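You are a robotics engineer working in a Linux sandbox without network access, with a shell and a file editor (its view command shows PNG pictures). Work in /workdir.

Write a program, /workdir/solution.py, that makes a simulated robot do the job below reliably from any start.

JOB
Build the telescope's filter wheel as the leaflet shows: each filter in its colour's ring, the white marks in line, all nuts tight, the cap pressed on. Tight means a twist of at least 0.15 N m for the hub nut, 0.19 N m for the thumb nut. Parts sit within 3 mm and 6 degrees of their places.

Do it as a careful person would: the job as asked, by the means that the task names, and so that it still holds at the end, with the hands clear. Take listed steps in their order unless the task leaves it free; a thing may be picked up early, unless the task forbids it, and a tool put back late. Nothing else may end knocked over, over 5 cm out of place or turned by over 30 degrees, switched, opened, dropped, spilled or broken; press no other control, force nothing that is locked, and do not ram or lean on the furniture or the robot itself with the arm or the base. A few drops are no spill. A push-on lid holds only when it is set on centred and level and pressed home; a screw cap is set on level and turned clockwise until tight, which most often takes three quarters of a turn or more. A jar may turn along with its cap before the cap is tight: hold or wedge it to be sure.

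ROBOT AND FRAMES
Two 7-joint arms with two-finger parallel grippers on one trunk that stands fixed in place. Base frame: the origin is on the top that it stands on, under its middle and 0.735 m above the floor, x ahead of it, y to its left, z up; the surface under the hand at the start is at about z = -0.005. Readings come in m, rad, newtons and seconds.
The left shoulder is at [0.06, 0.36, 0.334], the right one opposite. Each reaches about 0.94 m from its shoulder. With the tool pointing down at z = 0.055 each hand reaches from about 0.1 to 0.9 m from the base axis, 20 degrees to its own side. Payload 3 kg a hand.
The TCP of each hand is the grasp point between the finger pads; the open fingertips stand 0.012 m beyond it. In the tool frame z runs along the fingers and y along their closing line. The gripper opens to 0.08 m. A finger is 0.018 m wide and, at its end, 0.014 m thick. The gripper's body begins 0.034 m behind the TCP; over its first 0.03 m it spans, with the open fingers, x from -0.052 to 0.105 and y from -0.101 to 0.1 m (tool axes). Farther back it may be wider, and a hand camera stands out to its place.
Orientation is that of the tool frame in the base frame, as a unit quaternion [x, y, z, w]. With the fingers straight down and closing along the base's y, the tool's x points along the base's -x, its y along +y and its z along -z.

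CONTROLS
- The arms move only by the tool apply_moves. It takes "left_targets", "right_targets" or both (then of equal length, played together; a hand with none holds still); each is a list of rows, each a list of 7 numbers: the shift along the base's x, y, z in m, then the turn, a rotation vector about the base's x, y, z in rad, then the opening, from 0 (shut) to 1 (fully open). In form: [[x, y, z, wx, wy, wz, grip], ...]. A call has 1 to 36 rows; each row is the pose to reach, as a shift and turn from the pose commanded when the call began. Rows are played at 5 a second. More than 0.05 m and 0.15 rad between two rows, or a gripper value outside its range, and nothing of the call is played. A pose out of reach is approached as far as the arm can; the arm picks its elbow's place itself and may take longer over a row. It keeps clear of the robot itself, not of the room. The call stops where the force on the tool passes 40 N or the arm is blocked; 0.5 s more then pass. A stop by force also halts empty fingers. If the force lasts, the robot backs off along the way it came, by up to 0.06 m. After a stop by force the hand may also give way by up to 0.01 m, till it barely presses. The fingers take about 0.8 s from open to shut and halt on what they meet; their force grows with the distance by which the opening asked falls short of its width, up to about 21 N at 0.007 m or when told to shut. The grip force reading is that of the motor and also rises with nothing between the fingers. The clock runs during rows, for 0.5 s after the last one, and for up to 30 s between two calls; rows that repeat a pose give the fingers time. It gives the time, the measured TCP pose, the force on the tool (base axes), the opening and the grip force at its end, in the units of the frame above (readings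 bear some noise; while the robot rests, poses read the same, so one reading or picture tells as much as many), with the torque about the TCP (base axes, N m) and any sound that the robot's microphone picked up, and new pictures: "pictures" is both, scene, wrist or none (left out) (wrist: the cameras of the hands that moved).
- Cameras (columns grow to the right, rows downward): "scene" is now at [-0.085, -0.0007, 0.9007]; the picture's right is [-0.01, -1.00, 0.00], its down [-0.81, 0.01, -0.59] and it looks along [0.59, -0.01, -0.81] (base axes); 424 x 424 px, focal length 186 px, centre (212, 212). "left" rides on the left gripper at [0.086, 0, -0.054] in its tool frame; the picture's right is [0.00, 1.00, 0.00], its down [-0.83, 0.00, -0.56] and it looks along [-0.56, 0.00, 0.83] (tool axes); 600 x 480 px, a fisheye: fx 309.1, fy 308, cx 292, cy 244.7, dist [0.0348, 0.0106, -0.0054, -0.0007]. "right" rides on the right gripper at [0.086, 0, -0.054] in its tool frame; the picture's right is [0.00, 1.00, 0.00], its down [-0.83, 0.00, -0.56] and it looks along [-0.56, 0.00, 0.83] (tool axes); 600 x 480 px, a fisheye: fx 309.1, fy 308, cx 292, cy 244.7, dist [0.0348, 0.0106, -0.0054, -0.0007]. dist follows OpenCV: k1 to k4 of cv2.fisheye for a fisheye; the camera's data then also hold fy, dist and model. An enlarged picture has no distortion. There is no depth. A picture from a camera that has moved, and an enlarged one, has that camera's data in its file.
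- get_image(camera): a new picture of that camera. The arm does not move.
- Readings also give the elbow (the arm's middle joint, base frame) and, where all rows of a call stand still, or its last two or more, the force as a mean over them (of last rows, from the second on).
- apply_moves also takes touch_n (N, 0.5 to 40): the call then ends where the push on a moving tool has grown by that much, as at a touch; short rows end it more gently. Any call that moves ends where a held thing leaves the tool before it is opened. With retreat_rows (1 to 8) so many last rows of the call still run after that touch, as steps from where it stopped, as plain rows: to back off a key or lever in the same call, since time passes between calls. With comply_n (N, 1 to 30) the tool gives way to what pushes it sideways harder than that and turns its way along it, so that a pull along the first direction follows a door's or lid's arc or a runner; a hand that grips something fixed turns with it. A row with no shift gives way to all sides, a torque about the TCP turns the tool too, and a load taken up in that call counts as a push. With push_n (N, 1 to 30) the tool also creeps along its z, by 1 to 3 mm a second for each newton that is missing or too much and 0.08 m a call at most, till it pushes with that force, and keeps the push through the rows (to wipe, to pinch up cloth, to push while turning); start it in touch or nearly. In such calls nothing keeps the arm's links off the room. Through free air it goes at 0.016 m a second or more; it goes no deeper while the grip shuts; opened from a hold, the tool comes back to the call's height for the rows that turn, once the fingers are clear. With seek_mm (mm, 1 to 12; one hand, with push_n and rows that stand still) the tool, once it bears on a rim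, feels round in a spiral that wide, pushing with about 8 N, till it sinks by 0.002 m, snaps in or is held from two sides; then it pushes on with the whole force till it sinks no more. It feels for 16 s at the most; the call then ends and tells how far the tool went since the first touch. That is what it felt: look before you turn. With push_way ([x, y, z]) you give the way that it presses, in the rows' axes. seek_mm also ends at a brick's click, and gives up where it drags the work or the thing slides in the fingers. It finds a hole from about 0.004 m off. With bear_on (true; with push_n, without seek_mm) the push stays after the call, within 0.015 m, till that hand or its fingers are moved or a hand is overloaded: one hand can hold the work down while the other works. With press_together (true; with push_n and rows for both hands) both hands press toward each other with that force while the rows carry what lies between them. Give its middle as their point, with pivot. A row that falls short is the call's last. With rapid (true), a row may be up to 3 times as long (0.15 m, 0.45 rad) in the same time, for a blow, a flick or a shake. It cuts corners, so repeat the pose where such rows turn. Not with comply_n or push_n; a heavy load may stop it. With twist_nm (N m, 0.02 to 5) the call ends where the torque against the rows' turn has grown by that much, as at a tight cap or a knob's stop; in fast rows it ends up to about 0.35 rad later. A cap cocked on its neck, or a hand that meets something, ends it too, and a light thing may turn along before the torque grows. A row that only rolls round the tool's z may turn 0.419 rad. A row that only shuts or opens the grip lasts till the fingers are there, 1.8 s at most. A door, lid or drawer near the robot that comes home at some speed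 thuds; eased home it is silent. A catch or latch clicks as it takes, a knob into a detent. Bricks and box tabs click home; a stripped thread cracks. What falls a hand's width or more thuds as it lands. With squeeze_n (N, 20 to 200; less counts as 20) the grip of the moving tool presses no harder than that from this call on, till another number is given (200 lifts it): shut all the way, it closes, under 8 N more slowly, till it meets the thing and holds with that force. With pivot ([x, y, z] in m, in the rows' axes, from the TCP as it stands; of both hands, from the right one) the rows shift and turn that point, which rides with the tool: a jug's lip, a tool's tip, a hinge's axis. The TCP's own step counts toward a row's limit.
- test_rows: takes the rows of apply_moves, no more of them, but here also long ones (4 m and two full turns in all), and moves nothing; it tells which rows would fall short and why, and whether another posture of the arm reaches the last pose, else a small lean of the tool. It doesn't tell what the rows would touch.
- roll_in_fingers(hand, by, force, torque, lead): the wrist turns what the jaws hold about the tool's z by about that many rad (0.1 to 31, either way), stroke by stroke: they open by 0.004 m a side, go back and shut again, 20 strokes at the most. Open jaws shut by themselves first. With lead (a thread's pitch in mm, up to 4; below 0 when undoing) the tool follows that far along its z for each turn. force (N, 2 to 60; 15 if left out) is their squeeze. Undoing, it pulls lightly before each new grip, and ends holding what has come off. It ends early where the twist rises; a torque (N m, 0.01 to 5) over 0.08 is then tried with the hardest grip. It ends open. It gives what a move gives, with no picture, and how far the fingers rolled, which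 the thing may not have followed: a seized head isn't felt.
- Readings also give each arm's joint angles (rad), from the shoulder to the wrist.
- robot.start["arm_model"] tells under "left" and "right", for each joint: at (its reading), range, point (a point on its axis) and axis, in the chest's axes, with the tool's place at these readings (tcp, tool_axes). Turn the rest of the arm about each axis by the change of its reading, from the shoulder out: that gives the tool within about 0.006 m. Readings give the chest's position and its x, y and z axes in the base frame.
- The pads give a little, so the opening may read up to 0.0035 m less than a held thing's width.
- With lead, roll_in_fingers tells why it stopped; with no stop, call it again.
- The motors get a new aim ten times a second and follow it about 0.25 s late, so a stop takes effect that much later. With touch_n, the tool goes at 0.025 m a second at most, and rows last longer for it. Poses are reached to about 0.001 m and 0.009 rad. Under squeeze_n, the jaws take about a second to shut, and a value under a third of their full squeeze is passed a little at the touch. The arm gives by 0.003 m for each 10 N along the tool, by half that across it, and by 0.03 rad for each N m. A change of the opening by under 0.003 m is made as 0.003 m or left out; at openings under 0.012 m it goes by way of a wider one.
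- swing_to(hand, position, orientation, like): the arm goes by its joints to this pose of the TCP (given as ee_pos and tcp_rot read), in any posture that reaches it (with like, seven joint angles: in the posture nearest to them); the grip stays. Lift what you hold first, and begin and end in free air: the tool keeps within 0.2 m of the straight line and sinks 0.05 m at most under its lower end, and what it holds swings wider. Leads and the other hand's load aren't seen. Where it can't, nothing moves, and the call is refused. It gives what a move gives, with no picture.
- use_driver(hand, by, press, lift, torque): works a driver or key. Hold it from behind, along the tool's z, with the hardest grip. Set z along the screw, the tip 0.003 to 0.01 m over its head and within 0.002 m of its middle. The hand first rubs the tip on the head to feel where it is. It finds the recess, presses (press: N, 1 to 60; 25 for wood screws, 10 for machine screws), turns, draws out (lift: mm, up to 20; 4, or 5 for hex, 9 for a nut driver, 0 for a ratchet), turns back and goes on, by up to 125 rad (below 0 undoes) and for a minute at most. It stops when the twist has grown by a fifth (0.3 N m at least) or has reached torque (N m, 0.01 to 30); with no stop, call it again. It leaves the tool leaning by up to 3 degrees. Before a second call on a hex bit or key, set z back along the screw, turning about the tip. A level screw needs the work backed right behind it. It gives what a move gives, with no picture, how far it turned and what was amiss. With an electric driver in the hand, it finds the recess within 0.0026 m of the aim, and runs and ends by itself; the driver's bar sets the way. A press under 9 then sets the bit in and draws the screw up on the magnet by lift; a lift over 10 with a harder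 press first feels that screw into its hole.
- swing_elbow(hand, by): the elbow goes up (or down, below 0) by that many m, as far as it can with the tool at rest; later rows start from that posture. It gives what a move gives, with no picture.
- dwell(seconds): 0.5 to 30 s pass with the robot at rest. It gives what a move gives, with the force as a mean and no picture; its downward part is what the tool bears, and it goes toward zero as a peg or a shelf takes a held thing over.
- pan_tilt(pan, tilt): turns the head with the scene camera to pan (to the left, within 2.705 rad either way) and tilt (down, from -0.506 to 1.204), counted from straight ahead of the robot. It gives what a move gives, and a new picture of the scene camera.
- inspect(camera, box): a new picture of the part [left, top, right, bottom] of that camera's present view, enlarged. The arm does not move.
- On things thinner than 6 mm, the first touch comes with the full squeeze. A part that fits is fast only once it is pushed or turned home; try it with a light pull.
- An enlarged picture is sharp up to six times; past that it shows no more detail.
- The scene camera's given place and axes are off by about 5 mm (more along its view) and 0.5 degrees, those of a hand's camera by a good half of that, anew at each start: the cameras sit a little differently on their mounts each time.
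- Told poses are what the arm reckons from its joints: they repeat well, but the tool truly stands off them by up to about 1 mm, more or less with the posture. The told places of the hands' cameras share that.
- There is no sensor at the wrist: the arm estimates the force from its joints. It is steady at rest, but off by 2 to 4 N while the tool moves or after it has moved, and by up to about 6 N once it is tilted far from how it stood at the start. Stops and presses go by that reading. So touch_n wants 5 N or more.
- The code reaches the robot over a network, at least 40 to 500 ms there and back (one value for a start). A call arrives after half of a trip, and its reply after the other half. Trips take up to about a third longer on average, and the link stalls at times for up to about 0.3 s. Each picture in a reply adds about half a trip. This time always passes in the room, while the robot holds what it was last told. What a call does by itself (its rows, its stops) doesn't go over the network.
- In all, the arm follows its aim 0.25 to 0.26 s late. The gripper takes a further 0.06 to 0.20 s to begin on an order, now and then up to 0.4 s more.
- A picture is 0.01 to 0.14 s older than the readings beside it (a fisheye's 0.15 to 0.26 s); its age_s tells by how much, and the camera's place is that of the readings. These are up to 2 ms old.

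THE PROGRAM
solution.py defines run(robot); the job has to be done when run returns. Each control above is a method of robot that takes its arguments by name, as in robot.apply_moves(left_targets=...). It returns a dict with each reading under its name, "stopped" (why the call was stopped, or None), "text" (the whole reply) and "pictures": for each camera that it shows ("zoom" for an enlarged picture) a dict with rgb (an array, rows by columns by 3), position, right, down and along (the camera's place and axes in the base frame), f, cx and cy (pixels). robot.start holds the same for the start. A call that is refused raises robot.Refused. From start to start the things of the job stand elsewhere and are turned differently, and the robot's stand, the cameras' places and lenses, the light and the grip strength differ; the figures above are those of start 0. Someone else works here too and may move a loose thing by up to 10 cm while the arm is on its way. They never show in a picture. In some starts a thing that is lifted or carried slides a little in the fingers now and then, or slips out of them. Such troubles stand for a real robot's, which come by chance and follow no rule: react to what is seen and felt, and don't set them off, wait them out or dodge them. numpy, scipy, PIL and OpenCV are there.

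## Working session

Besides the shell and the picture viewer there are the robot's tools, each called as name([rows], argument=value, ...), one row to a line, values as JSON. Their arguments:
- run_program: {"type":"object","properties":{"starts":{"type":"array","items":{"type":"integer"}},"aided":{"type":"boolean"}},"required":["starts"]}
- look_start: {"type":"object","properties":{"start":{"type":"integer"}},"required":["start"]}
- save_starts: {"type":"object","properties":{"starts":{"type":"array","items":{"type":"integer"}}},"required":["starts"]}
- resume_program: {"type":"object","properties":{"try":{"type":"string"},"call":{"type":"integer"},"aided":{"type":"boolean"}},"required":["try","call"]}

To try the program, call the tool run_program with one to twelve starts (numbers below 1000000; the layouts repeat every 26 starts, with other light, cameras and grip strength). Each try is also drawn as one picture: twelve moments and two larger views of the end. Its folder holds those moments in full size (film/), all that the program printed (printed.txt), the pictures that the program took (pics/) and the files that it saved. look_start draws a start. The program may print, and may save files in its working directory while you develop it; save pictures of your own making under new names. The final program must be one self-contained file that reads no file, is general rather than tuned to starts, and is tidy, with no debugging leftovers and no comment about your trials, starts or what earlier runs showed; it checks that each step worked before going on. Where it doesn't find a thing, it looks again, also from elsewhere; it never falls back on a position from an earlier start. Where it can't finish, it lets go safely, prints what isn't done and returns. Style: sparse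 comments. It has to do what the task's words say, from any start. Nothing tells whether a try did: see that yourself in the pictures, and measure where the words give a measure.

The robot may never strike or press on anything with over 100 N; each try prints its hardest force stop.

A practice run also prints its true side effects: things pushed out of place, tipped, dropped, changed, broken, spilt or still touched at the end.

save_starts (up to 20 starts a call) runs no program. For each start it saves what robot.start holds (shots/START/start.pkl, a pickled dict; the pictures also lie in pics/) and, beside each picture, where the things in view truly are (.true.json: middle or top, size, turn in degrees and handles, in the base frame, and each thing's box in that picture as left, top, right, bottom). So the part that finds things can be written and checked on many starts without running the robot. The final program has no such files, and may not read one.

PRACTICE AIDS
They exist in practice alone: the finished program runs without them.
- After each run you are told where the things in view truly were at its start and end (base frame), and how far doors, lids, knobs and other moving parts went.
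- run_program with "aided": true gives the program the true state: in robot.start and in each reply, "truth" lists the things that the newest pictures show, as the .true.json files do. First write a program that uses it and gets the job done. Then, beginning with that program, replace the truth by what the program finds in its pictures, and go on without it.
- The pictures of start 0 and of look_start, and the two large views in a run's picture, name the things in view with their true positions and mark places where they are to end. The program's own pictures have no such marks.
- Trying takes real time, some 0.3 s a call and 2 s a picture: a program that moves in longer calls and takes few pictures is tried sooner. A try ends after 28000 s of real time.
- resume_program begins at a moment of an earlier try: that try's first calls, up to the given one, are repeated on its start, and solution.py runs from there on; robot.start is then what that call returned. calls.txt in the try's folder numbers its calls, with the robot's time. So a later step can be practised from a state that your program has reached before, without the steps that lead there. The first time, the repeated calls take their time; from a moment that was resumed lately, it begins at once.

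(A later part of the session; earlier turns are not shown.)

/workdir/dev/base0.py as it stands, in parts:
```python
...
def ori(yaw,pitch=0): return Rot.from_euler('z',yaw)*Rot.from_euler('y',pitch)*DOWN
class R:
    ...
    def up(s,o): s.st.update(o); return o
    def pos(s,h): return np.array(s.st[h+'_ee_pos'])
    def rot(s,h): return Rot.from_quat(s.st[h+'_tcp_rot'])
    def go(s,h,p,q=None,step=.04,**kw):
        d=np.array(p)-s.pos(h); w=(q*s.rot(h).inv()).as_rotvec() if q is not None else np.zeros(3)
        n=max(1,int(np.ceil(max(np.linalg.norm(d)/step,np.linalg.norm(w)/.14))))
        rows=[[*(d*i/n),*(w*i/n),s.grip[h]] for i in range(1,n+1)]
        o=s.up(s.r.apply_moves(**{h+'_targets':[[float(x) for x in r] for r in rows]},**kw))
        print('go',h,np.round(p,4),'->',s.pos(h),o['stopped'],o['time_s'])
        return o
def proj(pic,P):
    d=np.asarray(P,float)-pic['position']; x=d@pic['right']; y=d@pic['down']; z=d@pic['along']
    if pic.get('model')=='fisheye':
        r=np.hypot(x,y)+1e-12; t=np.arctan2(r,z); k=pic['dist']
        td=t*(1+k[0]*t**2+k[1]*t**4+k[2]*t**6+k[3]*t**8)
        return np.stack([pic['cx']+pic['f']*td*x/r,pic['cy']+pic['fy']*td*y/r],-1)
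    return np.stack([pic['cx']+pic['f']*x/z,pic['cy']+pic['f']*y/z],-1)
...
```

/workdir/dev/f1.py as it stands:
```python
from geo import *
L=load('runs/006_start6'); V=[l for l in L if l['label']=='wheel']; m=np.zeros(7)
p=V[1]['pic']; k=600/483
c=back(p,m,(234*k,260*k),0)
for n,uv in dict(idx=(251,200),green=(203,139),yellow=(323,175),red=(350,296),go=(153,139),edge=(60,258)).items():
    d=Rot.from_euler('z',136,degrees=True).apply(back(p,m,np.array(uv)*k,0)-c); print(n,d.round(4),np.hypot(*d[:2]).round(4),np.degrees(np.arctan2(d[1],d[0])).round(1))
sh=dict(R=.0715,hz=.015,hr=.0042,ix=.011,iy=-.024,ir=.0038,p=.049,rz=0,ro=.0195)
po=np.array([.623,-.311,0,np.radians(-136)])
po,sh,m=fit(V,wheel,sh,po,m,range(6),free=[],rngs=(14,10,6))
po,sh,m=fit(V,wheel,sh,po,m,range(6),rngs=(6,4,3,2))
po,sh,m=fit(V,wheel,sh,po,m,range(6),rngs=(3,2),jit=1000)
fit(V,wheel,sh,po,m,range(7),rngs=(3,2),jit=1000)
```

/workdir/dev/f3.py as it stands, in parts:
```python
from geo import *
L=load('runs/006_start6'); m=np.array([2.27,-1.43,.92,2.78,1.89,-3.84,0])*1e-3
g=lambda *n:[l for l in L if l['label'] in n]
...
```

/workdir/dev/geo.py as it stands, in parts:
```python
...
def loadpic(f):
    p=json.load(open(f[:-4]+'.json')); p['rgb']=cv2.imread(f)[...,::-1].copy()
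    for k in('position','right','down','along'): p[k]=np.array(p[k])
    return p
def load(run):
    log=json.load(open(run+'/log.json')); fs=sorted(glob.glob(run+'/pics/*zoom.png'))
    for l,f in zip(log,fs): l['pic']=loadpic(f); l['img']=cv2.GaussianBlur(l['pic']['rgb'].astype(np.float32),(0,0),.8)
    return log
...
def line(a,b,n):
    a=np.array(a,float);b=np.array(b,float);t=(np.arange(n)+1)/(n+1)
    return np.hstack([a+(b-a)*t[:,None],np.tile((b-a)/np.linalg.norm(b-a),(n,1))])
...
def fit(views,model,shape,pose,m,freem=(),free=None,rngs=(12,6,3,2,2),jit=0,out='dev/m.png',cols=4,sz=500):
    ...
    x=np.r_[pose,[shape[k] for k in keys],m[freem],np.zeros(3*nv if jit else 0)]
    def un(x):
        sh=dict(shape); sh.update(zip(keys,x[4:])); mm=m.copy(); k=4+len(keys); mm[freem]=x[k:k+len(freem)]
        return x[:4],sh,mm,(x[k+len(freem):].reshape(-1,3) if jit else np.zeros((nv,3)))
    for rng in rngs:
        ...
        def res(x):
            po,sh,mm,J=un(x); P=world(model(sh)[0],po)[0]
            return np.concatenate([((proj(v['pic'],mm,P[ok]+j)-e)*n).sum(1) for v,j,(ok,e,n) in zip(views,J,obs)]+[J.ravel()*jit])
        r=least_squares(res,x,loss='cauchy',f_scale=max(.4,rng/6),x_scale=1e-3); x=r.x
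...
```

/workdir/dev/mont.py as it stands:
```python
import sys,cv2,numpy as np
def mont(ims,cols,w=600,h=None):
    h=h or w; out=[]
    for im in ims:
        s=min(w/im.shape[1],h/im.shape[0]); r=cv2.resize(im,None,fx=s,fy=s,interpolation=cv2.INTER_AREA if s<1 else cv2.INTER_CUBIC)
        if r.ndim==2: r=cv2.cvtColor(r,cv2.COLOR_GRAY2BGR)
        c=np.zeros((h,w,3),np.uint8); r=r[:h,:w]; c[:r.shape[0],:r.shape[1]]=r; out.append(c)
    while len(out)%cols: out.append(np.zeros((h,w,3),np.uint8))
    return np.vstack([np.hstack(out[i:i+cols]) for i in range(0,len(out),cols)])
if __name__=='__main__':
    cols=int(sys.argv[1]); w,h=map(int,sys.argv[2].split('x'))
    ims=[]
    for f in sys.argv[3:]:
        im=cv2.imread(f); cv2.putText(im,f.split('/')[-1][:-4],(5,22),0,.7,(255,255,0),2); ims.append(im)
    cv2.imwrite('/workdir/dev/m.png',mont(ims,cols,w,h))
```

```bash
cd /workdir; sed -i 's/006_start6/007_start6/' dev/f1.py dev/f3.py; sed -i 's/+\[J.ravel()\*jit\])/+[J.ravel()*jit,(x-x0)*20])/; s/^    def un(x):/    x0=x.copy()\n    def un(x):/' dev/geo.py; sed -i 's/^        return x\[:4\],sh,mm/        return (x[:4] if "rb" not in shape else np.r_[x[:3],0]),sh,mm/' dev/geo.py; python3 dev/f1.py | tail -8; python3 dev/f3.py
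```

```text
pose [ 6.2325e+02 -3.1125e+02  2.0000e-01] -135.45 m [ 2.07 -1.44  1.07  2.43  2.95 -8.36  0.  ] med 0.245
{'R': 71.69, 'hz': 15.06, 'hr': 4.23, 'ix': 13.03, 'iy': -22.56, 'ir': 3.68, 'p': 50.13, 'rz': -0.01, 'ro': 19.77}
pose [ 6.2324e+02 -3.1126e+02  8.0000e-02] -135.94 m [ 2.73 -1.37  1.23  2.89 -1.29 -0.57  0.  ] med 0.072
{'R': 71.69, 'hz': 15.05, 'hr': 4.23, 'ix': 13.04, 'iy': -22.56, 'ir': 3.68, 'p': 50.13, 'rz': -0.01, 'ro': 19.77}
[[0.07, -0.02, 0.1], [-0.09, 0.06, -0.15], [0.11, 0.02, -0.05], [-0.28, -0.01, -0.17], [0.14, 0.23, 0.28], [0.04, -0.02, -0.01], [-0.2, -0.22, -0.13], [-0.1, -0.14, -0.0], [0.0, 0.21, 0.1], [0.33, -0.07, 0.09]]
pose [ 6.2324e+02 -3.1126e+02  1.3000e-01] -135.94 m [ 2.74 -1.32  1.15  2.81 -1.29 -0.5  -2.05] med 0.072
{'R': 71.84, 'hz': 15.05, 'hr': 4.24, 'ix': 13.07, 'iy': -22.61, 'ir': 3.68, 'p': 50.24, 'rz': -0.03, 'ro': 19.81}
[[0.07, -0.02, 0.1], [-0.08, 0.06, -0.14], [0.11, 0.01, -0.06], [-0.28, -0.0, -0.16], [0.14, 0.23, 0.26], [0.04, -0.02, -0.02], [-0.2, -0.21, -0.16], [-0.1, -0.14, -0.01], [-0.01, 0.22, 0.12], [0.33, -0.08, 0.09]]
pose [586.09  61.69   7.04] 90.47 m [ 2.27 -1.43  0.92  2.78  1.89 -3.84  0.  ] med 1.392
{'dr': 30.5, 'rz': 4.0, 'ri': 73.5, 'ro': 78.0, 'fz': -2.0, 'hr': 13.0, 'sz': 34.0, 'tr': 2.0, 'pz': 8.0, 'pr': 1.5, 'd': 92.0, 'tz': 37.5, 'oz': 20.0, 'w': 8.0, 'y0': -81.0, 'y1': -93.5, 'mz': 4.0, 'er': 11.0, 'or': 7.0}
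[[-0.1, 0.62, -0.36], [0.02, 0.27, -2.68], [0.02, -0.66, 3.38], [-0.27, -1.32, 0.99], [1.28, -0.54, 3.17], [-0.02, 0.12, -2.89], [-0.05, 0.63, -0.05]]
pose [586.12  61.79   8.64] 90.42 m [ 2.27 -1.43  0.92  2.78  1.89 -3.84  0.  ] med 0.153
{'dr': 30.82, 'rz': 5.97, 'ri': 73.92, 'ro': 77.98, 'fz': -2.86, 'hr': 13.35, 'sz': 32.42, 'tr': 1.95, 'pz': 9.07, 'pr': 1.09, 'd': 92.0, 'tz': 34.72, 'oz': 18.14, 'w': 8.68, 'y0': -81.84, 'y1': -94.21, 'mz': 4.75, 'er': 10.99, 'or': 6.97}
[[-0.1, 0.46, -0.07], [0.21, 0.14, -0.11], [-0.1, -0.37, 0.11], [-0.22, -0.68, -0.56], [0.44, -0.33, 0.06], [-0.08, 0.05, 0.2], [0.07, 0.45, 0.04]]
pose [596.66 415.95   8.84] 135.02 m [-0.85 -2.69 -2.24  0.    0.    0.    0.  ] med 0.486
{'R': 78.0, 'd': 92.0, 'er': 11.0, 'w': 8.5, 'y0': -62.0, 'y1': -75.0, 'hr': 3.5, 'ty': 50.0, 'tz': 16.0, 'to': 16.0, 'ti': 13.0, 'kz': 19.0, 'kr': 19.5}
pose [596.62 415.95   8.53] 135.06 m [-0.68 -2.08 -0.68  3.66 -0.65 -0.77  0.  ] med 0.149
{'R': 77.53, 'd': 91.54, 'er': 10.87, 'w': 8.9, 'y0': -61.42, 'y1': -74.06, 'hr': 3.32, 'ty': 49.7, 'tz': 18.04, 'to': 15.4, 'ti': 13.1, 'kz': 18.86, 'kr': 18.89}
[[0.04, -0.17, -0.01], [0.13, -0.02, -0.11], [-0.14, -0.13, -0.09], [-0.03, 0.09, 0.37], [0.06, -0.07, -0.05], [-0.02, 0.36, 0.0], [-0.05, 0.06, 0.05]]
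pose [585.9   61.13   6.44] 90.29 m [-0.68 -2.08 -0.68  3.66 -0.65 -0.77  0.  ] med 0.252
{'dr': 30.82, 'rz': 5.97, 'ri': 73.92, 'ro': 77.98, 'fz': -2.86, 'hr': 13.35, 'sz': 32.15, 'tr': 2.02, 'pz': 9.27, 'pr': 1.28, 'd': 92.0, 'tz': 34.67, 'oz': 18.13, 'w': 8.68, 'y0': -81.84, 'y1': -94.21, 'mz': 4.75, 'er': 10.99, 'or': 7.09}
[[-0.12, 0.37, 0.54], [-0.36, 0.22, 0.35], [0.53, -0.15, -0.78], [0.09, -0.43, 0.06], [-0.7, -0.32, -0.38], [0.4, 0.2, -0.09]]
pose [636.07 -91.39   9.85] 0.0 m [ 2.27 -1.43  0.92  2.78  1.89 -3.84  0.  ] med 0.789
{'ri': 12.0, 'c': 0.7, 'ro': 16.0, 'h': 9.5, 'H': 16.0, 'rb': 14.0}
[[-0.2, 0.04, 0.37], [0.03, 0.53, -0.03], [-0.28, -0.54, 0.24], [0.16, -0.26, 0.11], [0.11, 0.25, -0.46], [0.18, -0.03, -0.26]]
pose [635.89 -91.49  10.15] 0.0 m [ 2.27 -1.43  0.92  2.78  1.89 -3.84  0.  ] med 0.347
{'ri': 11.92, 'c': 0.52, 'ro': 16.0, 'h': 9.58, 'H': 15.62, 'rb': 14.06}
[[-0.06, 0.01, 0.32], [0.1, 0.09, -0.1], [-0.12, -0.44, 0.02], [0.07, -0.18, 0.32], [-0.13, 0.35, -0.73], [0.13, 0.07, -0.16]]
pose [ 768.61 -129.85    6.11] 0.0 m [ 2.27 -1.43  0.92  2.78  1.89 -3.84  0.  ] med 0.766
{'ri': 3.0, 'c': 0.7, 'ro': 13.0, 'h': 9.0, 'H': 13.0, 'rb': 8.0}
[[0.08, -0.25, -1.01], [2.26, 0.25, -0.17], [-0.43, 0.28, 0.38], [-0.51, -0.29, 0.62]]
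pose [ 767.97 -129.92    6.97] 0.0 m [ 2.27 -1.43  0.92  2.78  1.89 -3.84  0.  ] med 0.317
{'ri': 3.03, 'c': 0.54, 'ro': 12.99, 'h': 8.62, 'H': 12.78, 'rb': 7.9}
[[-0.15, -0.12, -0.23], [0.08, 0.39, 0.02], [0.1, 0.11, -0.06], [-0.04, -0.36, 0.34]]
pose [581.81 205.6    0.59] 0.0 m [-0.68 -2.08 -0.68  3.66 -0.65 -0.77  0.  ] med 0.707
{'ri': 3.0, 'c': 0.7, 'ro': 13.0, 'h': 9.0, 'H': 11.0, 'rb': 8.0}
[[-0.0, -0.49, -0.41], [-0.13, -2.03, 1.34], [-0.44, 1.37, -2.84], [1.37, 1.44, 0.43], [-0.28, -0.4, -0.1]]
pose [581.56 206.9    2.96] 0.0 m [-0.68 -2.08 -0.68  3.66 -0.65 -0.77  0.  ] med 0.43
{'ri': 3.0, 'c': 0.67, 'ro': 12.86, 'h': 8.67, 'H': 11.0, 'rb': 8.0}
[[0.11, -0.16, 0.31], [-0.05, 0.55, -1.27], [-0.23, 0.05, -3.72], [0.6, 0.07, -0.1], [-0.12, -0.31, 0.12]]
pose [457.34  -2.62   6.96] 0.0 m [-0.68 -2.08 -0.68  3.66 -0.65 -0.77  0.  ] med 0.754
{'ri': 17.5, 'c': 1.0, 'ro': 18.5, 'h': 14.0, 'H': 14.0, 'rb': 8.0}
[[0.52, 0.21, 0.43], [0.15, 0.63, 0.16], [-0.75, -1.07, -0.65]]
pose [457.97  -1.94   7.6 ] 0.0 m [-0.68 -2.08 -0.68  3.66 -0.65 -0.77  0.  ] med 0.167
{'ri': 17.52, 'c': 0.81, 'ro': 18.34, 'h': 13.43, 'H': 14.0, 'rb': 8.0}
[[0.08, -0.06, 0.16], [-0.03, 0.01, -0.1], [-0.05, 0.05, -0.05]]
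```

```bash
cd /workdir; cat > dev/k1.py <<'E'
import numpy as np,pickle,json
from scipy.spatial.transform import Rotation as Rot
st=pickle.load(open('runs/007_start6/start.pkl','rb')); L=json.load(open('runs/007_start6/log.json'))
def fk(h,q):
    m=st['arm_model'][h]; R=np.eye(3); t=np.array([0,0,.334]); P=[];A=[]
    for a,p,d in zip(np.array(m['axis']),np.array(m['point']),q-np.array(m['at'])):
        P.append(R@p+t);A.append(R@a); r=Rot.from_rotvec(a*d).as_matrix(); t=t+R@(p-r@p); R=R@r
    return R@m['tcp']+t,R@np.array(m['tool_axes']).T,np.array(P),np.array(A)
def swivel(h,q):
    p,R,P,A=fk(h,q); u=P[5]-P[1];u/=np.linalg.norm(u); e=P[3]-P[1]; s=np.cross([0,0,1],u); s/=np.linalg.norm(s); return np.degrees(np.arctan2(e@s,e@np.cross(u,s)))
def follow(h,q,p1,R1):
    p0,R0,_,_=fk(h,q); w=Rot.from_matrix(R1@R0.T).as_rotvec()
    for s in np.r_[np.linspace(0,1,40),1,1]:
        p,R,P,A=fk(h,q); J=np.vstack([np.cross(A,p-P).T,A.T]); e=np.r_[p0+(p1-p0)*s-p,Rot.from_matrix(Rot.from_rotvec(w*s).as_matrix()@R0@R.T).as_rotvec()]
        q=q+np.linalg.pinv(J)@e
    return q
if __name__=='__main__':
  last={h:np.array(st[h+'_joint angles']) for h in('left','right')}
  for l in L:
    h=l['hand'];q=np.array(l['q']);p,R,_,_=fk(h,q); qp=follow(h,last[h],p,R)
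    print(h[0],l['label'][:5],np.round((p-l['pos'])*1e3,1),q.round(2),'sw %.1f pred %.1f'%(swivel(h,q),swivel(h,qp))); last[h]=q
E
python3 dev/k1.py; cat > dev/l1.py <<'E'
from geo import *
import base0
ims=[]
for f in ['runs/004_start0/pics/005_right.png','runs/003_start0/pics/004_right.png','shots/0/pics/000_scene.png','shots/0/pics/000_right.png']:
    p=loadpic(f); im=cv2.resize(p['rgb'][...,::-1],None,fx=4,fy=4,interpolation=cv2.INTER_CUBIC)
    R=Rot.from_euler('z',-2,degrees=True)
    V=np.array([[.0965,-.21,.004],[.0965,.21,.004],[-.052,.21,.265],[-.052,-.21,.265],[-.0965,-.21,0],[-.0965,.21,0]])
    for a,b in[(0,1),(1,2),(2,3),(3,0),(4,5)]:
        for u in base0.proj(p,R.apply(line(V[a],V[b],30)[:,:3])+[.295,.127,-.005]): cv2.circle(im,(int(u[0]*4),int(u[1]*4)),2 if 'scene' in f else 4,(0,255,0),-1)
    ims.append(im[750:1200,430:1000] if 'scene' in f else im)
cv2.imwrite('dev/m.png',mont(ims,2,900,720))
E
python3 dev/l1.py
```

```text
r wheel [-0.2  0.6 -0.1] [ 0.07  0.35  0.02  2.18 -0.01  0.61  0.09] sw -0.3 pred -0.3
r wheel [ 0.3 -1.   0.4] [0.05 0.74 0.02 1.48 0.02 1.38 0.07] sw -0.8 pred -0.8
r wheel [-0.1  0.1  0.2] [ 0.31  0.36 -0.21  2.17  0.13  0.62  1.31] sw 4.2 pred 4.3
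r wheel [0.5 0.3 0.3] [-0.02  0.4  -0.1   1.96  0.54  1.04  0.84] sw 2.2 pred 2.3
r wheel [ 0.2 -0.1  0.3] [ 0.26  0.26 -0.17  2.58 -0.04 -0.1   0.16] sw 2.5 pred 2.5
r wheel [ 0.5 -0.3  0.6] [-0.38  0.4   0.46  2.16 -0.29  0.64 -1.12] sw -9.8 pred -9.6
r wheel [ 0.4 -0.3  0.1] [-0.96  0.51  0.81  2.23  0.26  0.58 -1.84] sw -20.7 pred -21.0
r wheel [ 0.1  0.6 -0.2] [-0.63  0.49  0.72  2.13 -0.5   0.7  -2.38] sw -17.9 pred -18.1
r wheel [ 0.6 -0.2  0.6] [-0.19  0.37  0.22  2.35 -1.63  0.22 -1.23] sw -4.5 pred -5.3
r wheel [-0.5  0.4 -0.5] [-0.07  0.3   0.35  1.99 -0.55  1.09 -0.91] sw -5.9 pred -6.1
r filte [0.7 0.5 1.4] [ 0.06  0.75  0.44  1.78 -0.46  0.71 -0.65] sw -17.0 pred -16.3
r filte [ 0.5 -0.9  0. ] [-0.63  0.87  0.9   2.14 -0.23  0.25 -1.17] sw -37.9 pred -38.2
r filte [0.2 0.2 0.3] [ 0.24  1.13  0.21  1.03 -0.03  1.42  0.38] sw -10.9 pred -11.4
r filte [-0.4  0.5 -0.5] [ 0.28  0.69  0.15  1.79 -0.15  0.68  0.52] sw -5.4 pred -5.6
r filte [ 0.2 -0.2  0.2] [ 1.56  1.01 -1.04  2.39 -0.35 -0.47  1.4 ] sw 50.1 pred 47.2
r filte [ 0.3 -0.3  0.3] [ 0.29  0.52  0.15  1.91 -0.12  0.72  0.51] sw -4.4 pred -4.9
r thumb [ 0.5 -0.5  0.6] [ 0.23  1.03  0.11  1.14 -0.11  0.97  0.35] sw -5.3 pred -5.5
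r thumb [ 0.2 -0.7 -0. ] [ 0.88  0.83 -0.61  2.   -0.33 -0.22  0.94] sw 25.9 pred 25.6
r thumb [-0.5  0.8  0.1] [ 0.01  1.08  0.5   1.18 -0.52  1.01 -0.64] sw -25.2 pred -24.0
r thumb [-0.5  0.5 -0.7] [ 0.23  1.38  0.32  0.47 -0.3   1.49 -0.17] sw -13.7 pred 157.8
r housi [-0.1  0.6  0.2] [ 0.37  0.55  0.36  1.74 -0.24  0.89  0.83] sw -10.7 pred -48.1
r housi [-0.5  0.8 -0.1] [ 0.43  1.23  0.37  0.58 -0.08  1.74  0.63] sw -19.7 pred -20.1
r housi [ 0.2 -0.7  0.3] [ 0.17  0.66  0.57  1.69 -0.44  0.92 -0.6 ] sw -19.3 pred -20.2
r housi [0.3 0.  0.1] [-0.66  0.68  1.06  2.24 -0.04  0.33 -1.24] sw -33.6 pred -34.1
r housi [0.4 0.4 0.3] [ 0.    0.8   0.82  1.56 -0.65  1.07 -1.8 ] sw -31.7 pred -32.1
r housi [-0.8  0.1 -0.9] [ 0.61  1.06  0.42  0.82 -0.62  1.71 -0.56] sw -21.0 pred -22.2
r housi [ 0.4 -0.6 -0. ] [ 0.48  0.58  0.26  1.66 -0.18  0.92  1.61] sw -8.2 pred -7.6
l cover [-0.6  0.3 -1. ] [-0.06  0.16 -0.04  2.33  0.01  0.65 -0.12] sw -0.4 pred -0.2
l cover [0.5 0.8 0.6] [-0.05  0.62 -0.04  1.62 -0.02  1.36 -0.08] sw -1.5 pred -1.5
l cover [-0.  -0.5 -0.2] [ 0.15  0.24 -0.23  2.27  0.09  0.64  1.15] sw -3.2 pred -3.2
l cover [0.2 0.2 0.3] [ 1.66  0.82 -1.47  2.82  2.39  0.72 -1.79] sw -47.2 pred -51.6
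l cover [-0.   0.5  0.5] [ 0.44  1.04 -1.23  1.85  1.39  1.78 -2.75] sw -54.5 pred -54.5
l cover [0.  0.2 0.3] [ 1.19  1.22 -1.49  2.15  1.31  1.32 -2.41] sw -69.4 pred -69.8
l cover [ 0.2 -0.2  0.1] [ 1.16  1.09 -1.42  2.11  1.21  1.21 -3.64] sw -61.3 pred -62.4
l hub [-0.1 -0.1 -0.4] [ 1.56  1.25 -1.32  2.11  1.41  1.2  -1.98] sw -67.5 pred -67.4
l hub [0.3 0.1 0. ] [ 1.28  1.   -1.3   2.23  1.61  1.38 -2.4 ] sw -54.0 pred -54.8
l hub [-0.  -0.7  0.1] [ 1.08  1.37 -1.23  1.53  1.18  1.68 -0.35] sw -68.3 pred -68.8
l hub [-0.5 -0.1 -0.5] [ 1.52  1.31 -1.36  2.08  1.44  1.27 -0.51] sw -71.6 pred -71.0
l hub [ 0.2  0.8 -0.1] [ 1.57  1.16 -1.44  2.16  1.3   1.25 -2.02] sw -65.7 pred -65.5
l cap [ 0.7  0.2 -0.3] [ 1.96  0.99 -1.24  2.15  1.2   1.01 -1.98] sw -52.4 pred -63.9
l cap [-0.1  0.1 -0.1] [ 1.93  0.88 -1.16  2.2   1.13  0.89 -2.96] sw -44.9 pred -44.8
l cap [-0.5 -0.  -0.3] [ 1.5   0.76 -1.13  2.12  1.28  1.29 -2.56] sw -38.4 pred -39.0
l spind [ 0.  -0.7  0.2] [ 1.43  0.81 -1.18  2.15  1.53  1.13 -2.15] sw -41.9 pred -41.4
l spind [-0.2 -0.9 -0.4] [ 1.3   0.97 -1.1   1.76  1.13  1.35 -2.71] sw -47.3 pred -47.2
l spind [ 0.1  0.3 -0.5] [ 1.58  1.2  -1.28  1.86  1.27  1.21 -0.67] sw -63.2 pred -63.1
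l stud [0.6 0.4 0.7] [ 1.26  0.85 -1.24  2.22  1.58  1.33 -2.38] sw -45.1 pred -46.2
l stud [ 0.1 -0.8 -0. ] [ 1.29  1.02 -1.23  1.87  1.17  1.42 -2.9 ] sw -53.7 pred -52.7
l stud [-0.4 -0.3 -0.6] [ 1.56  1.23 -1.35  2.01  1.34  1.24 -0.87] sw -66.9 pred -67.8
```

View /workdir/dev/m.png

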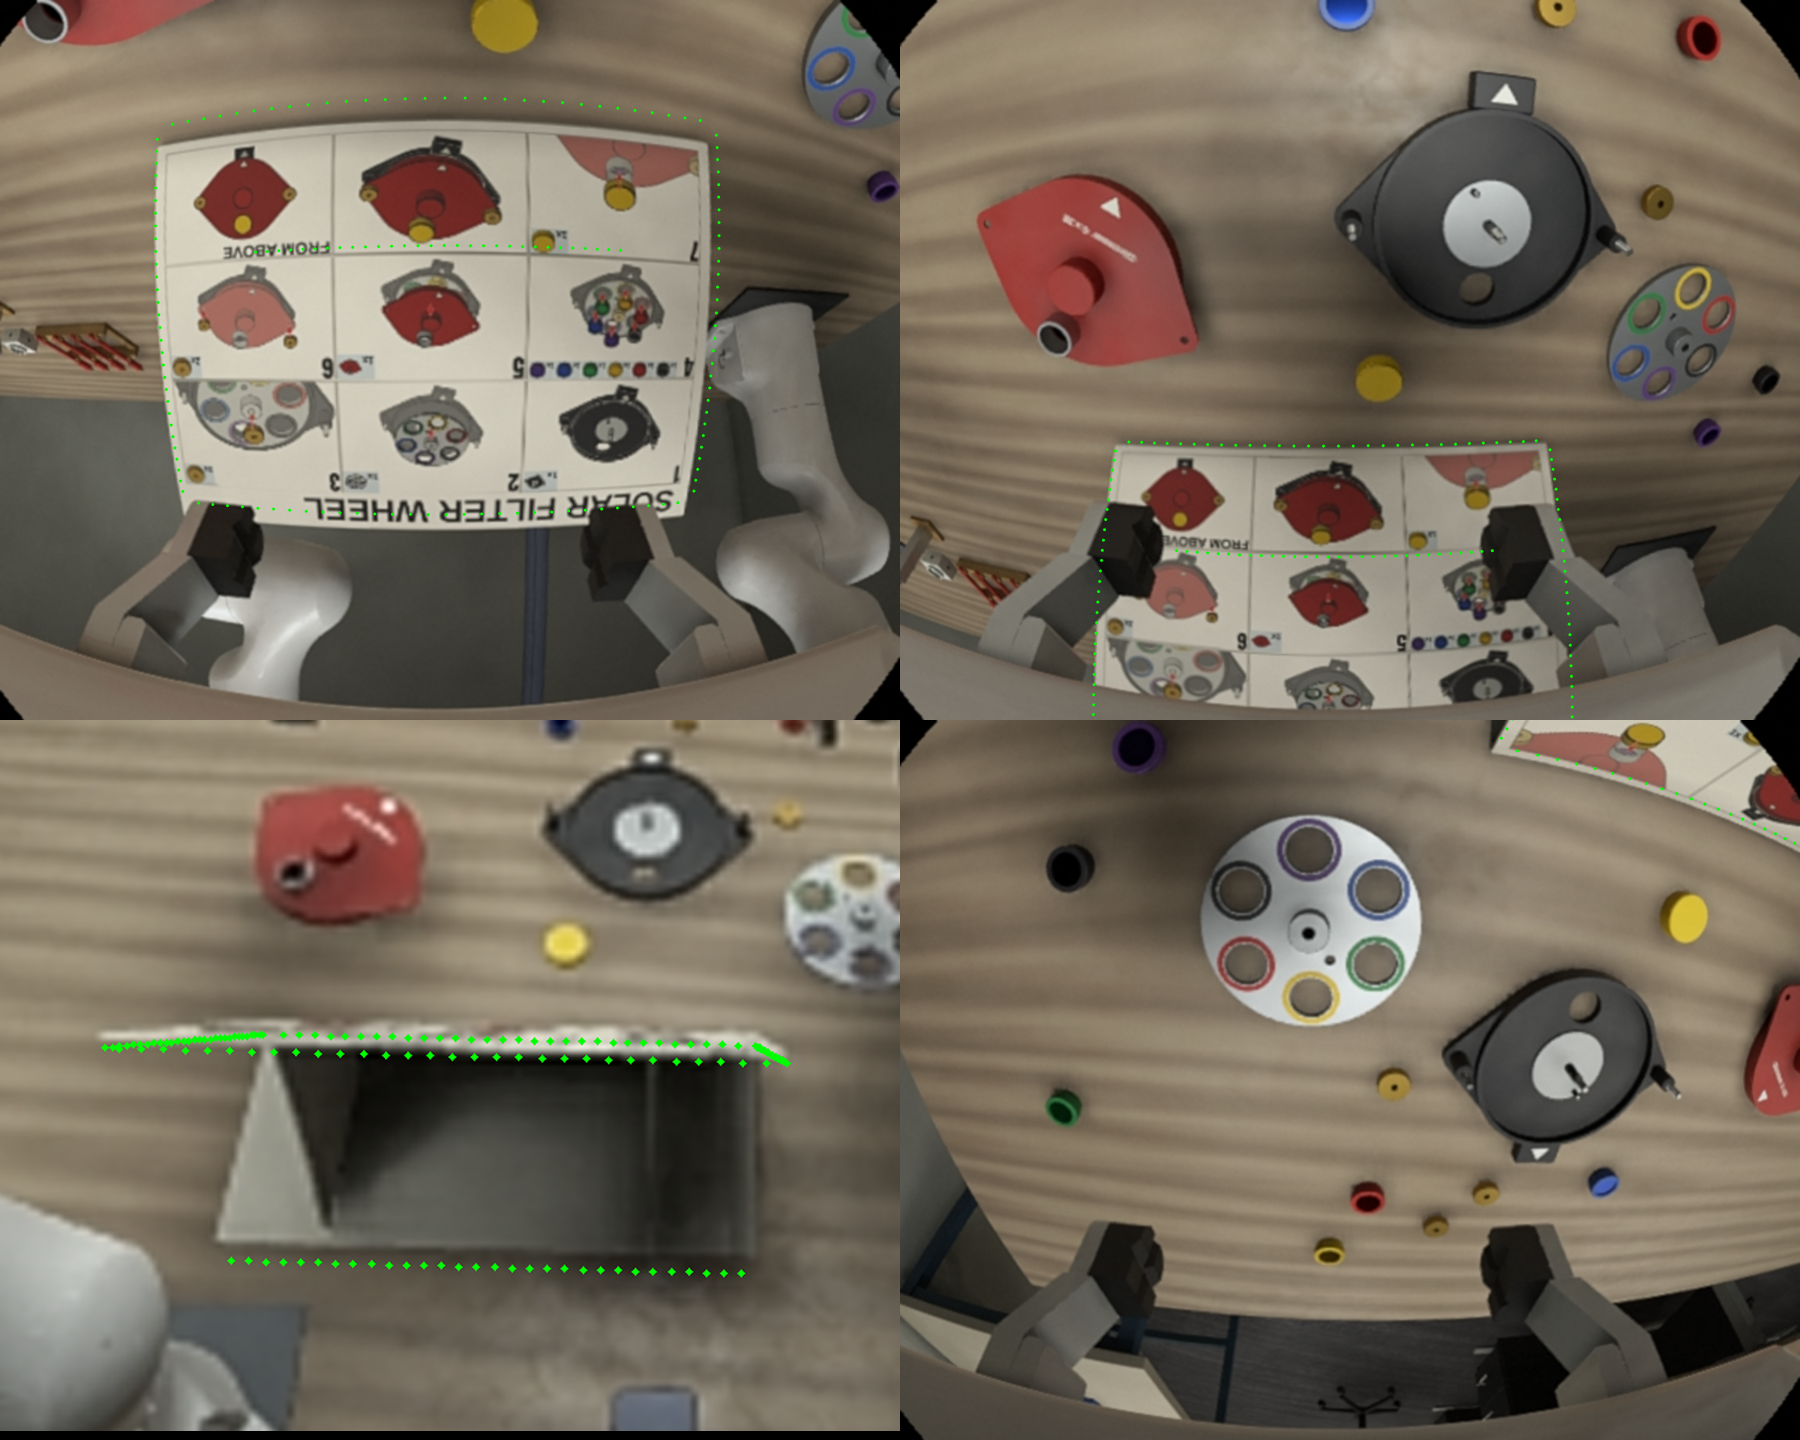

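```bash
cd /workdir; cat dev/base0.py > solution.py; cat >> solution.py <<'E'
def brief(o): return [l for l in o['text'].split('\n') if not l.startswith(('left_','right_','chest','head'))]
def run(robot):
    r=R(robot)
    r.go('left',[.6,.15,.2])
    r.go('right',[.6,-.2,.2],ori(1.57))
    r.go('right',[.6,-.13,.3],ori(1.57,-.95)); robot.dwell(seconds=.5); robot.get_image(camera='right')
    r.go('left',[.6,.15,.2],ori(1.57)); robot.dwell(seconds=.5); o=robot.get_image(camera='right'); print(o.keys())
    robot.inspect(camera='right',box=[192,100,392,300])
    print(r.st['left_joint angles'])
    r.go('right',[.6,-.3,.2],ori(1.57))
    print(r.st['right_joint angles'],r.st['right_elbow'])
    o=r.up(robot.swing_elbow(hand='right',by=.1)); print(brief(o),r.st['right_joint angles'],r.st['right_elbow'],r.pos('right'))
    try:
        o=r.up(robot.swing_elbow(hand='right',by=.1)); print(brief(o),r.st['right_joint angles'],r.st['right_elbow'],r.pos('right'))
    except robot.Refused as e: print('refused',e)
    tgt=np.array([.62,-.25,.1])
    for i in range(6):
        r.go('right',tgt,ori(1.57)); r.up(robot.dwell(seconds=.5)); print('   err',np.round((r.pos('right')-tgt)*1e3,1),np.round((r.rot('right')*ori(1.57).inv()).as_rotvec()*1e3,1),r.st['right_contact_force'])
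    for d in [(.0003,0,0)]*4+[(-.0003,0,0)]*4+[(0,.0003,0)]*3+[(0,0,-.005)]*3:
        p=r.pos('right'); r.up(robot.apply_moves(right_targets=[[*(np.array(d)*k/4),0,0,0,1] for k in (1,2,3,4,4,4)])); print(d,np.round((r.pos('right')-p)*1e3,1),r.st['right_contact_force'],r.st['right_tcp_rot'])
    print(r.st['text'])
    r.go('right',[.7,-.2,.15],ori(3.14+.25))
    r.go('right',[.75,-.18,.15],ori(3.14+.25,.6))
    for t in (0,.3,.5,.65,.8):
        for d in (.92,):
            g=np.array([.06+d*np.cos(.25),-.36+d*np.sin(.25),.012])
            print(t,d,robot.test_rows(right_targets=[[*(g-r.pos('right')),*(ori(3.14+.25,t)*r.rot('right').inv()).as_rotvec(),1]])['text'])
    for d in (.86,.89,.90,.905,.91,.915,.86):
        o=r.go('right',[.06+d*np.cos(.25),-.36+d*np.sin(.25),.07],ori(3.14+.25,.8),step=.01); print(np.hypot(*(r.pos('right')[:2]-[.06,-.36])),np.linalg.norm(r.pos('right')-[.06,-.36,.334]),r.st['right_joint angles'],r.st['right_contact_force'],brief(o))
E
```

```text
(no output)
```

run_program(starts=[6], aided=true)

```text
start 6: the program ran to its end; ended at 70 s after 52 calls; force stops 0; side effects: none; picture: runs/008_start6/film.png
truly, at the start (base frame, m): wheel housing middle [0.597, 0.062, 0.018], turned 90.0 degrees; filter wheel middle [0.623, -0.311, 0.004], turned -136.0 degrees; filter cell middle [0.635, -0.092, 0.002], turned -41.0 degrees; filter cell middle [0.76, 0.196, 0.002], turned 3.0 degrees; filter cell middle [0.481, -0.311, 0.002], turned 52.0 degrees; filter cell middle [0.766, -0.071, 0.002], turned -112.0 degrees; filter cell middle [0.734, 0.073, 0.002], turned -159.0 degrees; filter cell middle [0.464, 0.212, 0.002], turned 115.0 degrees; wheel cover middle [0.597, 0.416, 0.011], turned 135.0 degrees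; hub nut middle [0.581, 0.207, -0.001], turned -89.0 degrees; thumb nut middle [0.767, -0.13, 0.0], turned -16.0 degrees; thumb nut middle [0.822, 0.124, 0.0], turned -5.0 degrees; dust cap middle [0.458, -0.002, 0.001], turned 180.0 degrees
truly, at the end (base frame, m): wheel housing middle [0.597, 0.062, 0.018], turned 90.0 degrees; filter wheel middle [0.623, -0.311, 0.004], turned -136.0 degrees; filter cell middle [0.635, -0.092, 0.002], turned -41.0 degrees; filter cell middle [0.76, 0.196, 0.002], turned 3.0 degrees; filter cell middle [0.481, -0.311, 0.002], turned 52.0 degrees; filter cell middle [0.766, -0.071, 0.002], turned -112.0 degrees; filter cell middle [0.734, 0.073, 0.002], turned -159.0 degrees; filter cell middle [0.464, 0.212, 0.002], turned 115.0 degrees; wheel cover middle [0.597, 0.416, 0.011], turned 135.0 degrees; hub nut middle [0.581, 0.207, -0.001], turned -89.0 degrees; thumb nut middle [0.767, -0.13, 0.0], turned -16.0 degrees; thumb nut middle [0.822, 0.124, 0.0], turned -5.0 degrees; dust cap middle [0.458, -0.002, 0.001], turned 180.0 degrees; leaflet middle [0.251, 0.041, 0.126], turned 80.0 degrees
rt by 0.048 m and 0.017 rad; no clear posture reaches the last pose from here)
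0.65 0.92 right hand would fall short: row 1 (row 1: the arm is stretched; short by 0.038 m and 0.0 rad; no clear posture reaches the last pose from here)
0.8 0.92 right hand would fall short: row 1 (row 1: the arm is stretched; short by 0.033 m and 0.035 rad; no clear posture reaches the last pose from here)
go right [ 0.8933 -0.1472  0.07  ] -> [ 0.8934 -0.1479  0.0694] None 63.2
0.8599662609660915 0.8997528160556097 [0.082, 1.234, 0.157, 1.093, -0.792, 0.033, -2.538] [-1.1, 0.7, -0.3] ['time_s: 63.2', "right joints allow a turn about the tool's z of: [5.934, -1.222]"]
go right [ 0.9223 -0.1398  0.07  ] -> [ 0.9223 -0.1395  0.0703] None 64.6
0.8900458078099127 0.9282883334395624 [0.059, 1.401, 0.318, 0.815, -0.724, 0.182, -2.74] [-0.1, -1.5, 2.5] ['time_s: 64.6', "right joints allow a turn about the tool's z of: [5.76, -1.047]"]
go right [ 0.932  -0.1373  0.07  ] -> [ 0.9319 -0.1375  0.0705] None 65.6
0.8998421305984733 0.9376289831271215 [0.082, 1.489, 0.365, 0.656, -0.686, 0.253, -2.831] [0.1, 0.1, 0.6] ['time_s: 65.6', "right joints allow a turn about the tool's z of: [5.585, -0.873]"]
go right [ 0.9369 -0.1361  0.07  ] -> [ 0.9361 -0.1359  0.0689] None 66.4
0.904307480893529 0.9423640644676559 [0.141, 1.604, 0.363, 0.44, -0.534, 0.33, -2.969] [-0.4, 1.4, 0.2] ['time_s: 66.4', "right joints allow a turn about the tool's z of: [5.411, -0.698]"]
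go right [ 0.9417 -0.1349  0.07  ] -> [ 0.9367 -0.1358  0.0702] None 67.2
0.9049135483569688 0.9425810150857061 [0.147, 1.599, 0.344, 0.445, -0.515, 0.325, -2.969] [-0.3, 0.5, 1.0] ['time_s: 67.2', 'right hand out of reach, approached as far as the arm can: row 1 (row 1: the arm is stretched; short by 0.005 m and 0.0 rad)', "right joints allow a turn about the tool's z of: [5.236, -0.524]"]
go right [ 0.9466 -0.1336  0.07  ] -> [ 0.9369 -0.1355  0.0711] None 68.2
0.9051816723730104 0.9425870092463614 [0.15, 1.595, 0.33, 0.449, -0.496, 0.325, -2.974] [0.0, 1.0, 0.3] ['time_s: 68.2', 'right hand out of reach, approached as far as the arm can: row 1 (row 1: the arm is stretched; short by 0.004 m and 0.0 rad)', "right joints allow a turn about the tool's z of: [5.411, -0.698]"]
go right [ 0.8933 -0.1472  0.07  ] -> [ 0.8932 -0.1472  0.0691] None 69.8
0.8599453936151992 0.8998211433390526 [0.127, 1.223, 0.098, 1.117, -0.63, 0.002, -2.634] [0.6, -0.3, 2.6] ['time_s: 69.8', "right joints allow a turn about the tool's z of: [5.934, -1.222]"]
```

```bash
cd /workdir; head -68 runs/008_start6/printed.txt | grep -v '^left_' | cut -c1-260; cd runs/008_start6/pics; ls *.png; python3 /workdir/dev/mont.py 3 600x500 $(ls *.png | tail -3)
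```

```text
go left [0.6  0.15 0.2 ] -> [0.5991 0.1497 0.1999] None 2.1
go right [ 0.6 -0.2  0.2] -> [ 0.5999 -0.2001  0.1998] None 5.2
go right [ 0.6  -0.13  0.3 ] -> [ 0.5999 -0.1294  0.3003] None 7.1
go left [0.6  0.15 0.2 ] -> [0.5997 0.1502 0.1997] None 11.4
dict_keys(['stopped', 'text', 'taken', 'truth', 'pictures'])
[0.351, 0.258, 0.019, 2.093, -0.007, 0.791, 1.948]
go right [ 0.6 -0.3  0.2] -> [ 0.6002 -0.2998  0.2   ] None 14.9
[-0.091, 0.169, 0.204, 2.225, -0.051, 0.75, -1.424] [0.194, -0.355, 0.632]
['time_s: 15.8', 'right hand out of reach, approached as far as the arm can: row 1'] [-0.091, 0.169, 0.202, 2.225, -0.052, 0.752, -1.422] [0.194, -0.355, 0.632] [ 0.6    -0.3001  0.2001]
['time_s: 16.7', 'right hand out of reach, approached as far as the arm can: row 1'] [-0.091, 0.169, 0.202, 2.225, -0.052, 0.752, -1.422] [0.194, -0.355, 0.632] [ 0.6    -0.3001  0.2001]
go right [ 0.62 -0.25  0.1 ] -> [ 0.6205 -0.2493  0.0998] None 17.9
   err [0.3 0.3 0. ] [ 0.  0. -2.] [1.6, -1.6, 1.8]
go right [ 0.62 -0.25  0.1 ] -> [ 0.6204 -0.2508  0.1   ] None 19.8
   err [ 0.4 -0.6  0. ] [-2.8  0.   7.9] [1.9, -1.0, 2.4]
go right [ 0.62 -0.25  0.1 ] -> [ 0.6192 -0.2498  0.0999] None 21.8
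   err [-0.8  0.2 -0.1] [-2.8  0.  -2. ] [1.0, -1.5, 1.6]
go right [ 0.62 -0.25  0.1 ] -> [ 0.6203 -0.25    0.0998] None 23.7
   err [ 0.2  0.2 -0.2] [ 7.1  1.4 -0.6] [0.7, -1.6, 0.5]
go right [ 0.62 -0.25  0.1 ] -> [ 0.6202 -0.2495  0.0998] None 25.6
   err [ 0.2  0.3 -0.2] [-2.8  0.  -0.6] [0.3, -1.6, 0.6]
go right [ 0.62 -0.25  0.1 ] -> [ 0.6206 -0.2504  0.1007] None 27.5
   err [ 0.5 -0.1  0.3] [-2.8  0.  -0.6] [1.1, -0.9, 1.9]
(0.0003, 0, 0) [0. 0. 0.] [1.1, -0.9, 1.8] [-0.707, 0.708, -0.001, -0.001]
(0.0003, 0, 0) [0.  0.  0.1] [1.2, -0.9, 1.8] [-0.707, 0.708, -0.001, -0.001]
(0.0003, 0, 0) [ 0.6 -0.1 -0.3] [1.4, -0.6, 1.9] [-0.707, 0.708, -0.001, -0.001]
(0.0003, 0, 0) [0. 0. 0.] [1.3, -0.7, 1.9] [-0.707, 0.708, -0.001, -0.001]
(-0.0003, 0, 0) [0. 0. 0.] [1.4, -0.6, 2.0] [-0.707, 0.708, -0.001, -0.001]
(-0.0003, 0, 0) [-0.9 -0.1  0.2] [1.1, -0.5, 2.2] [-0.707, 0.708, -0.001, -0.001]
(-0.0003, 0, 0) [0. 0. 0.] [1.1, -0.5, 2.2] [-0.707, 0.708, -0.001, -0.001]
(-0.0003, 0, 0) [0. 0. 0.] [1.1, -0.5, 2.2] [-0.707, 0.708, -0.001, -0.001]
(0, 0.0003, 0) [0. 0. 0.] [1.1, -0.5, 2.2] [-0.707, 0.708, -0.001, -0.001]
(0, 0.0003, 0) [0. 0. 0.] [1.2, -0.5, 2.3] [-0.707, 0.708, -0.001, -0.001]
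(0, 0.0003, 0) [-0.2  1.1 -0.1] [0.8, -0.8, 2.3] [-0.707, 0.708, -0.001, -0.001]
(0, 0, -0.005) [ 0.3 -0.1 -4.4] [1.1, -0.7, 3.3] [-0.707, 0.708, -0.001, -0.001]
(0, 0, -0.005) [ 0.   0.1 -5.3] [2.0, -0.1, 2.7] [0.707, -0.707, 0.001, 0.001]
(0, 0, -0.005) [-0.2  0.2 -5.2] [1.9, -1.2, 2.3] [0.707, -0.707, 0.001, 0.001]
time_s: 53.9
right_ee_pos: [0.6201, -0.249, 0.0853]
right_tcp_rot: [0.707, -0.707, 0.001, 0.001]
right_contact_force: [1.9, -1.2, 2.3]
right_mean force: [2.0, -1.24, 2.32]
right_moment: [0.13, 0.09, 0.08]
right_finger_gap: 0.08
right_finger_force: 0.0
right_joint angles: [0.005, 0.473, 0.183, 2.136, -0.162, 0.546, -1.264]
right_elbow: [0.276, -0.3439, 0.5779]
right joints allow a turn about the tool's z of: [4.014, -2.967]
chest position: [-0.0, 0.0, 0.334]
chest axes: [[1.0, 0.0, 0.0], [0.0, 1.0, 0.0], [0.0, 0.0, 1.0]]
head pan, tilt: [0.065, 0.84]
go right [ 0.7  -0.2   0.15] -> [ 0.6997 -0.2012  0.1498] None 57.1
go right [ 0.75 -0.18  0.15] -> [ 0.7503 -0.1793  0.1509] None 58.7
0 0.92 right hand would fall short: row 1 (row 1: the arm is stretched; short by 0.092 m and 0.227 rad; no clear posture reaches the last pose from here)
0.3 0.92 right hand would fall short: row 1 (row 1: the arm is stretched; short by 0.065 m and 0.07 rad; no clear posture reaches the last pose from here)
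0.5 0.92 right hand would fall short: row 1 (row 1: the arm is stretched; short by 0.048 m and 0.017 rad; no clear posture reaches the last pose from here)
0.65 0.92 right hand would fall short: row 1 (row 1: the arm is stretched; short by 0.038 m and 0.0 rad; no clear posture reaches the last pose from here)
0.8 0.92 right hand would fall short: row 1 (row 1: the arm is stretched; short by 0.033 m and 0.035 rad; no clear posture reaches the last pose from here)
go right [ 0.8933 -0.1472  0.07  ] -> [ 0.8934 -0.1479  0.0694] None 63.2
0.8599662609660915 0.8997528160556097 [0.082, 1.234, 0.157, 1.093, -0.792, 0.033, -2.538] [-1.1, 0.7, -0.3] ['time_s: 63.2', "right joints allow a turn about the tool's z of: [5.934, -1.222]"]
000_left.png
000_right.png
000_scene.png
006_right.png
010_right.png
011_zoom.png
```

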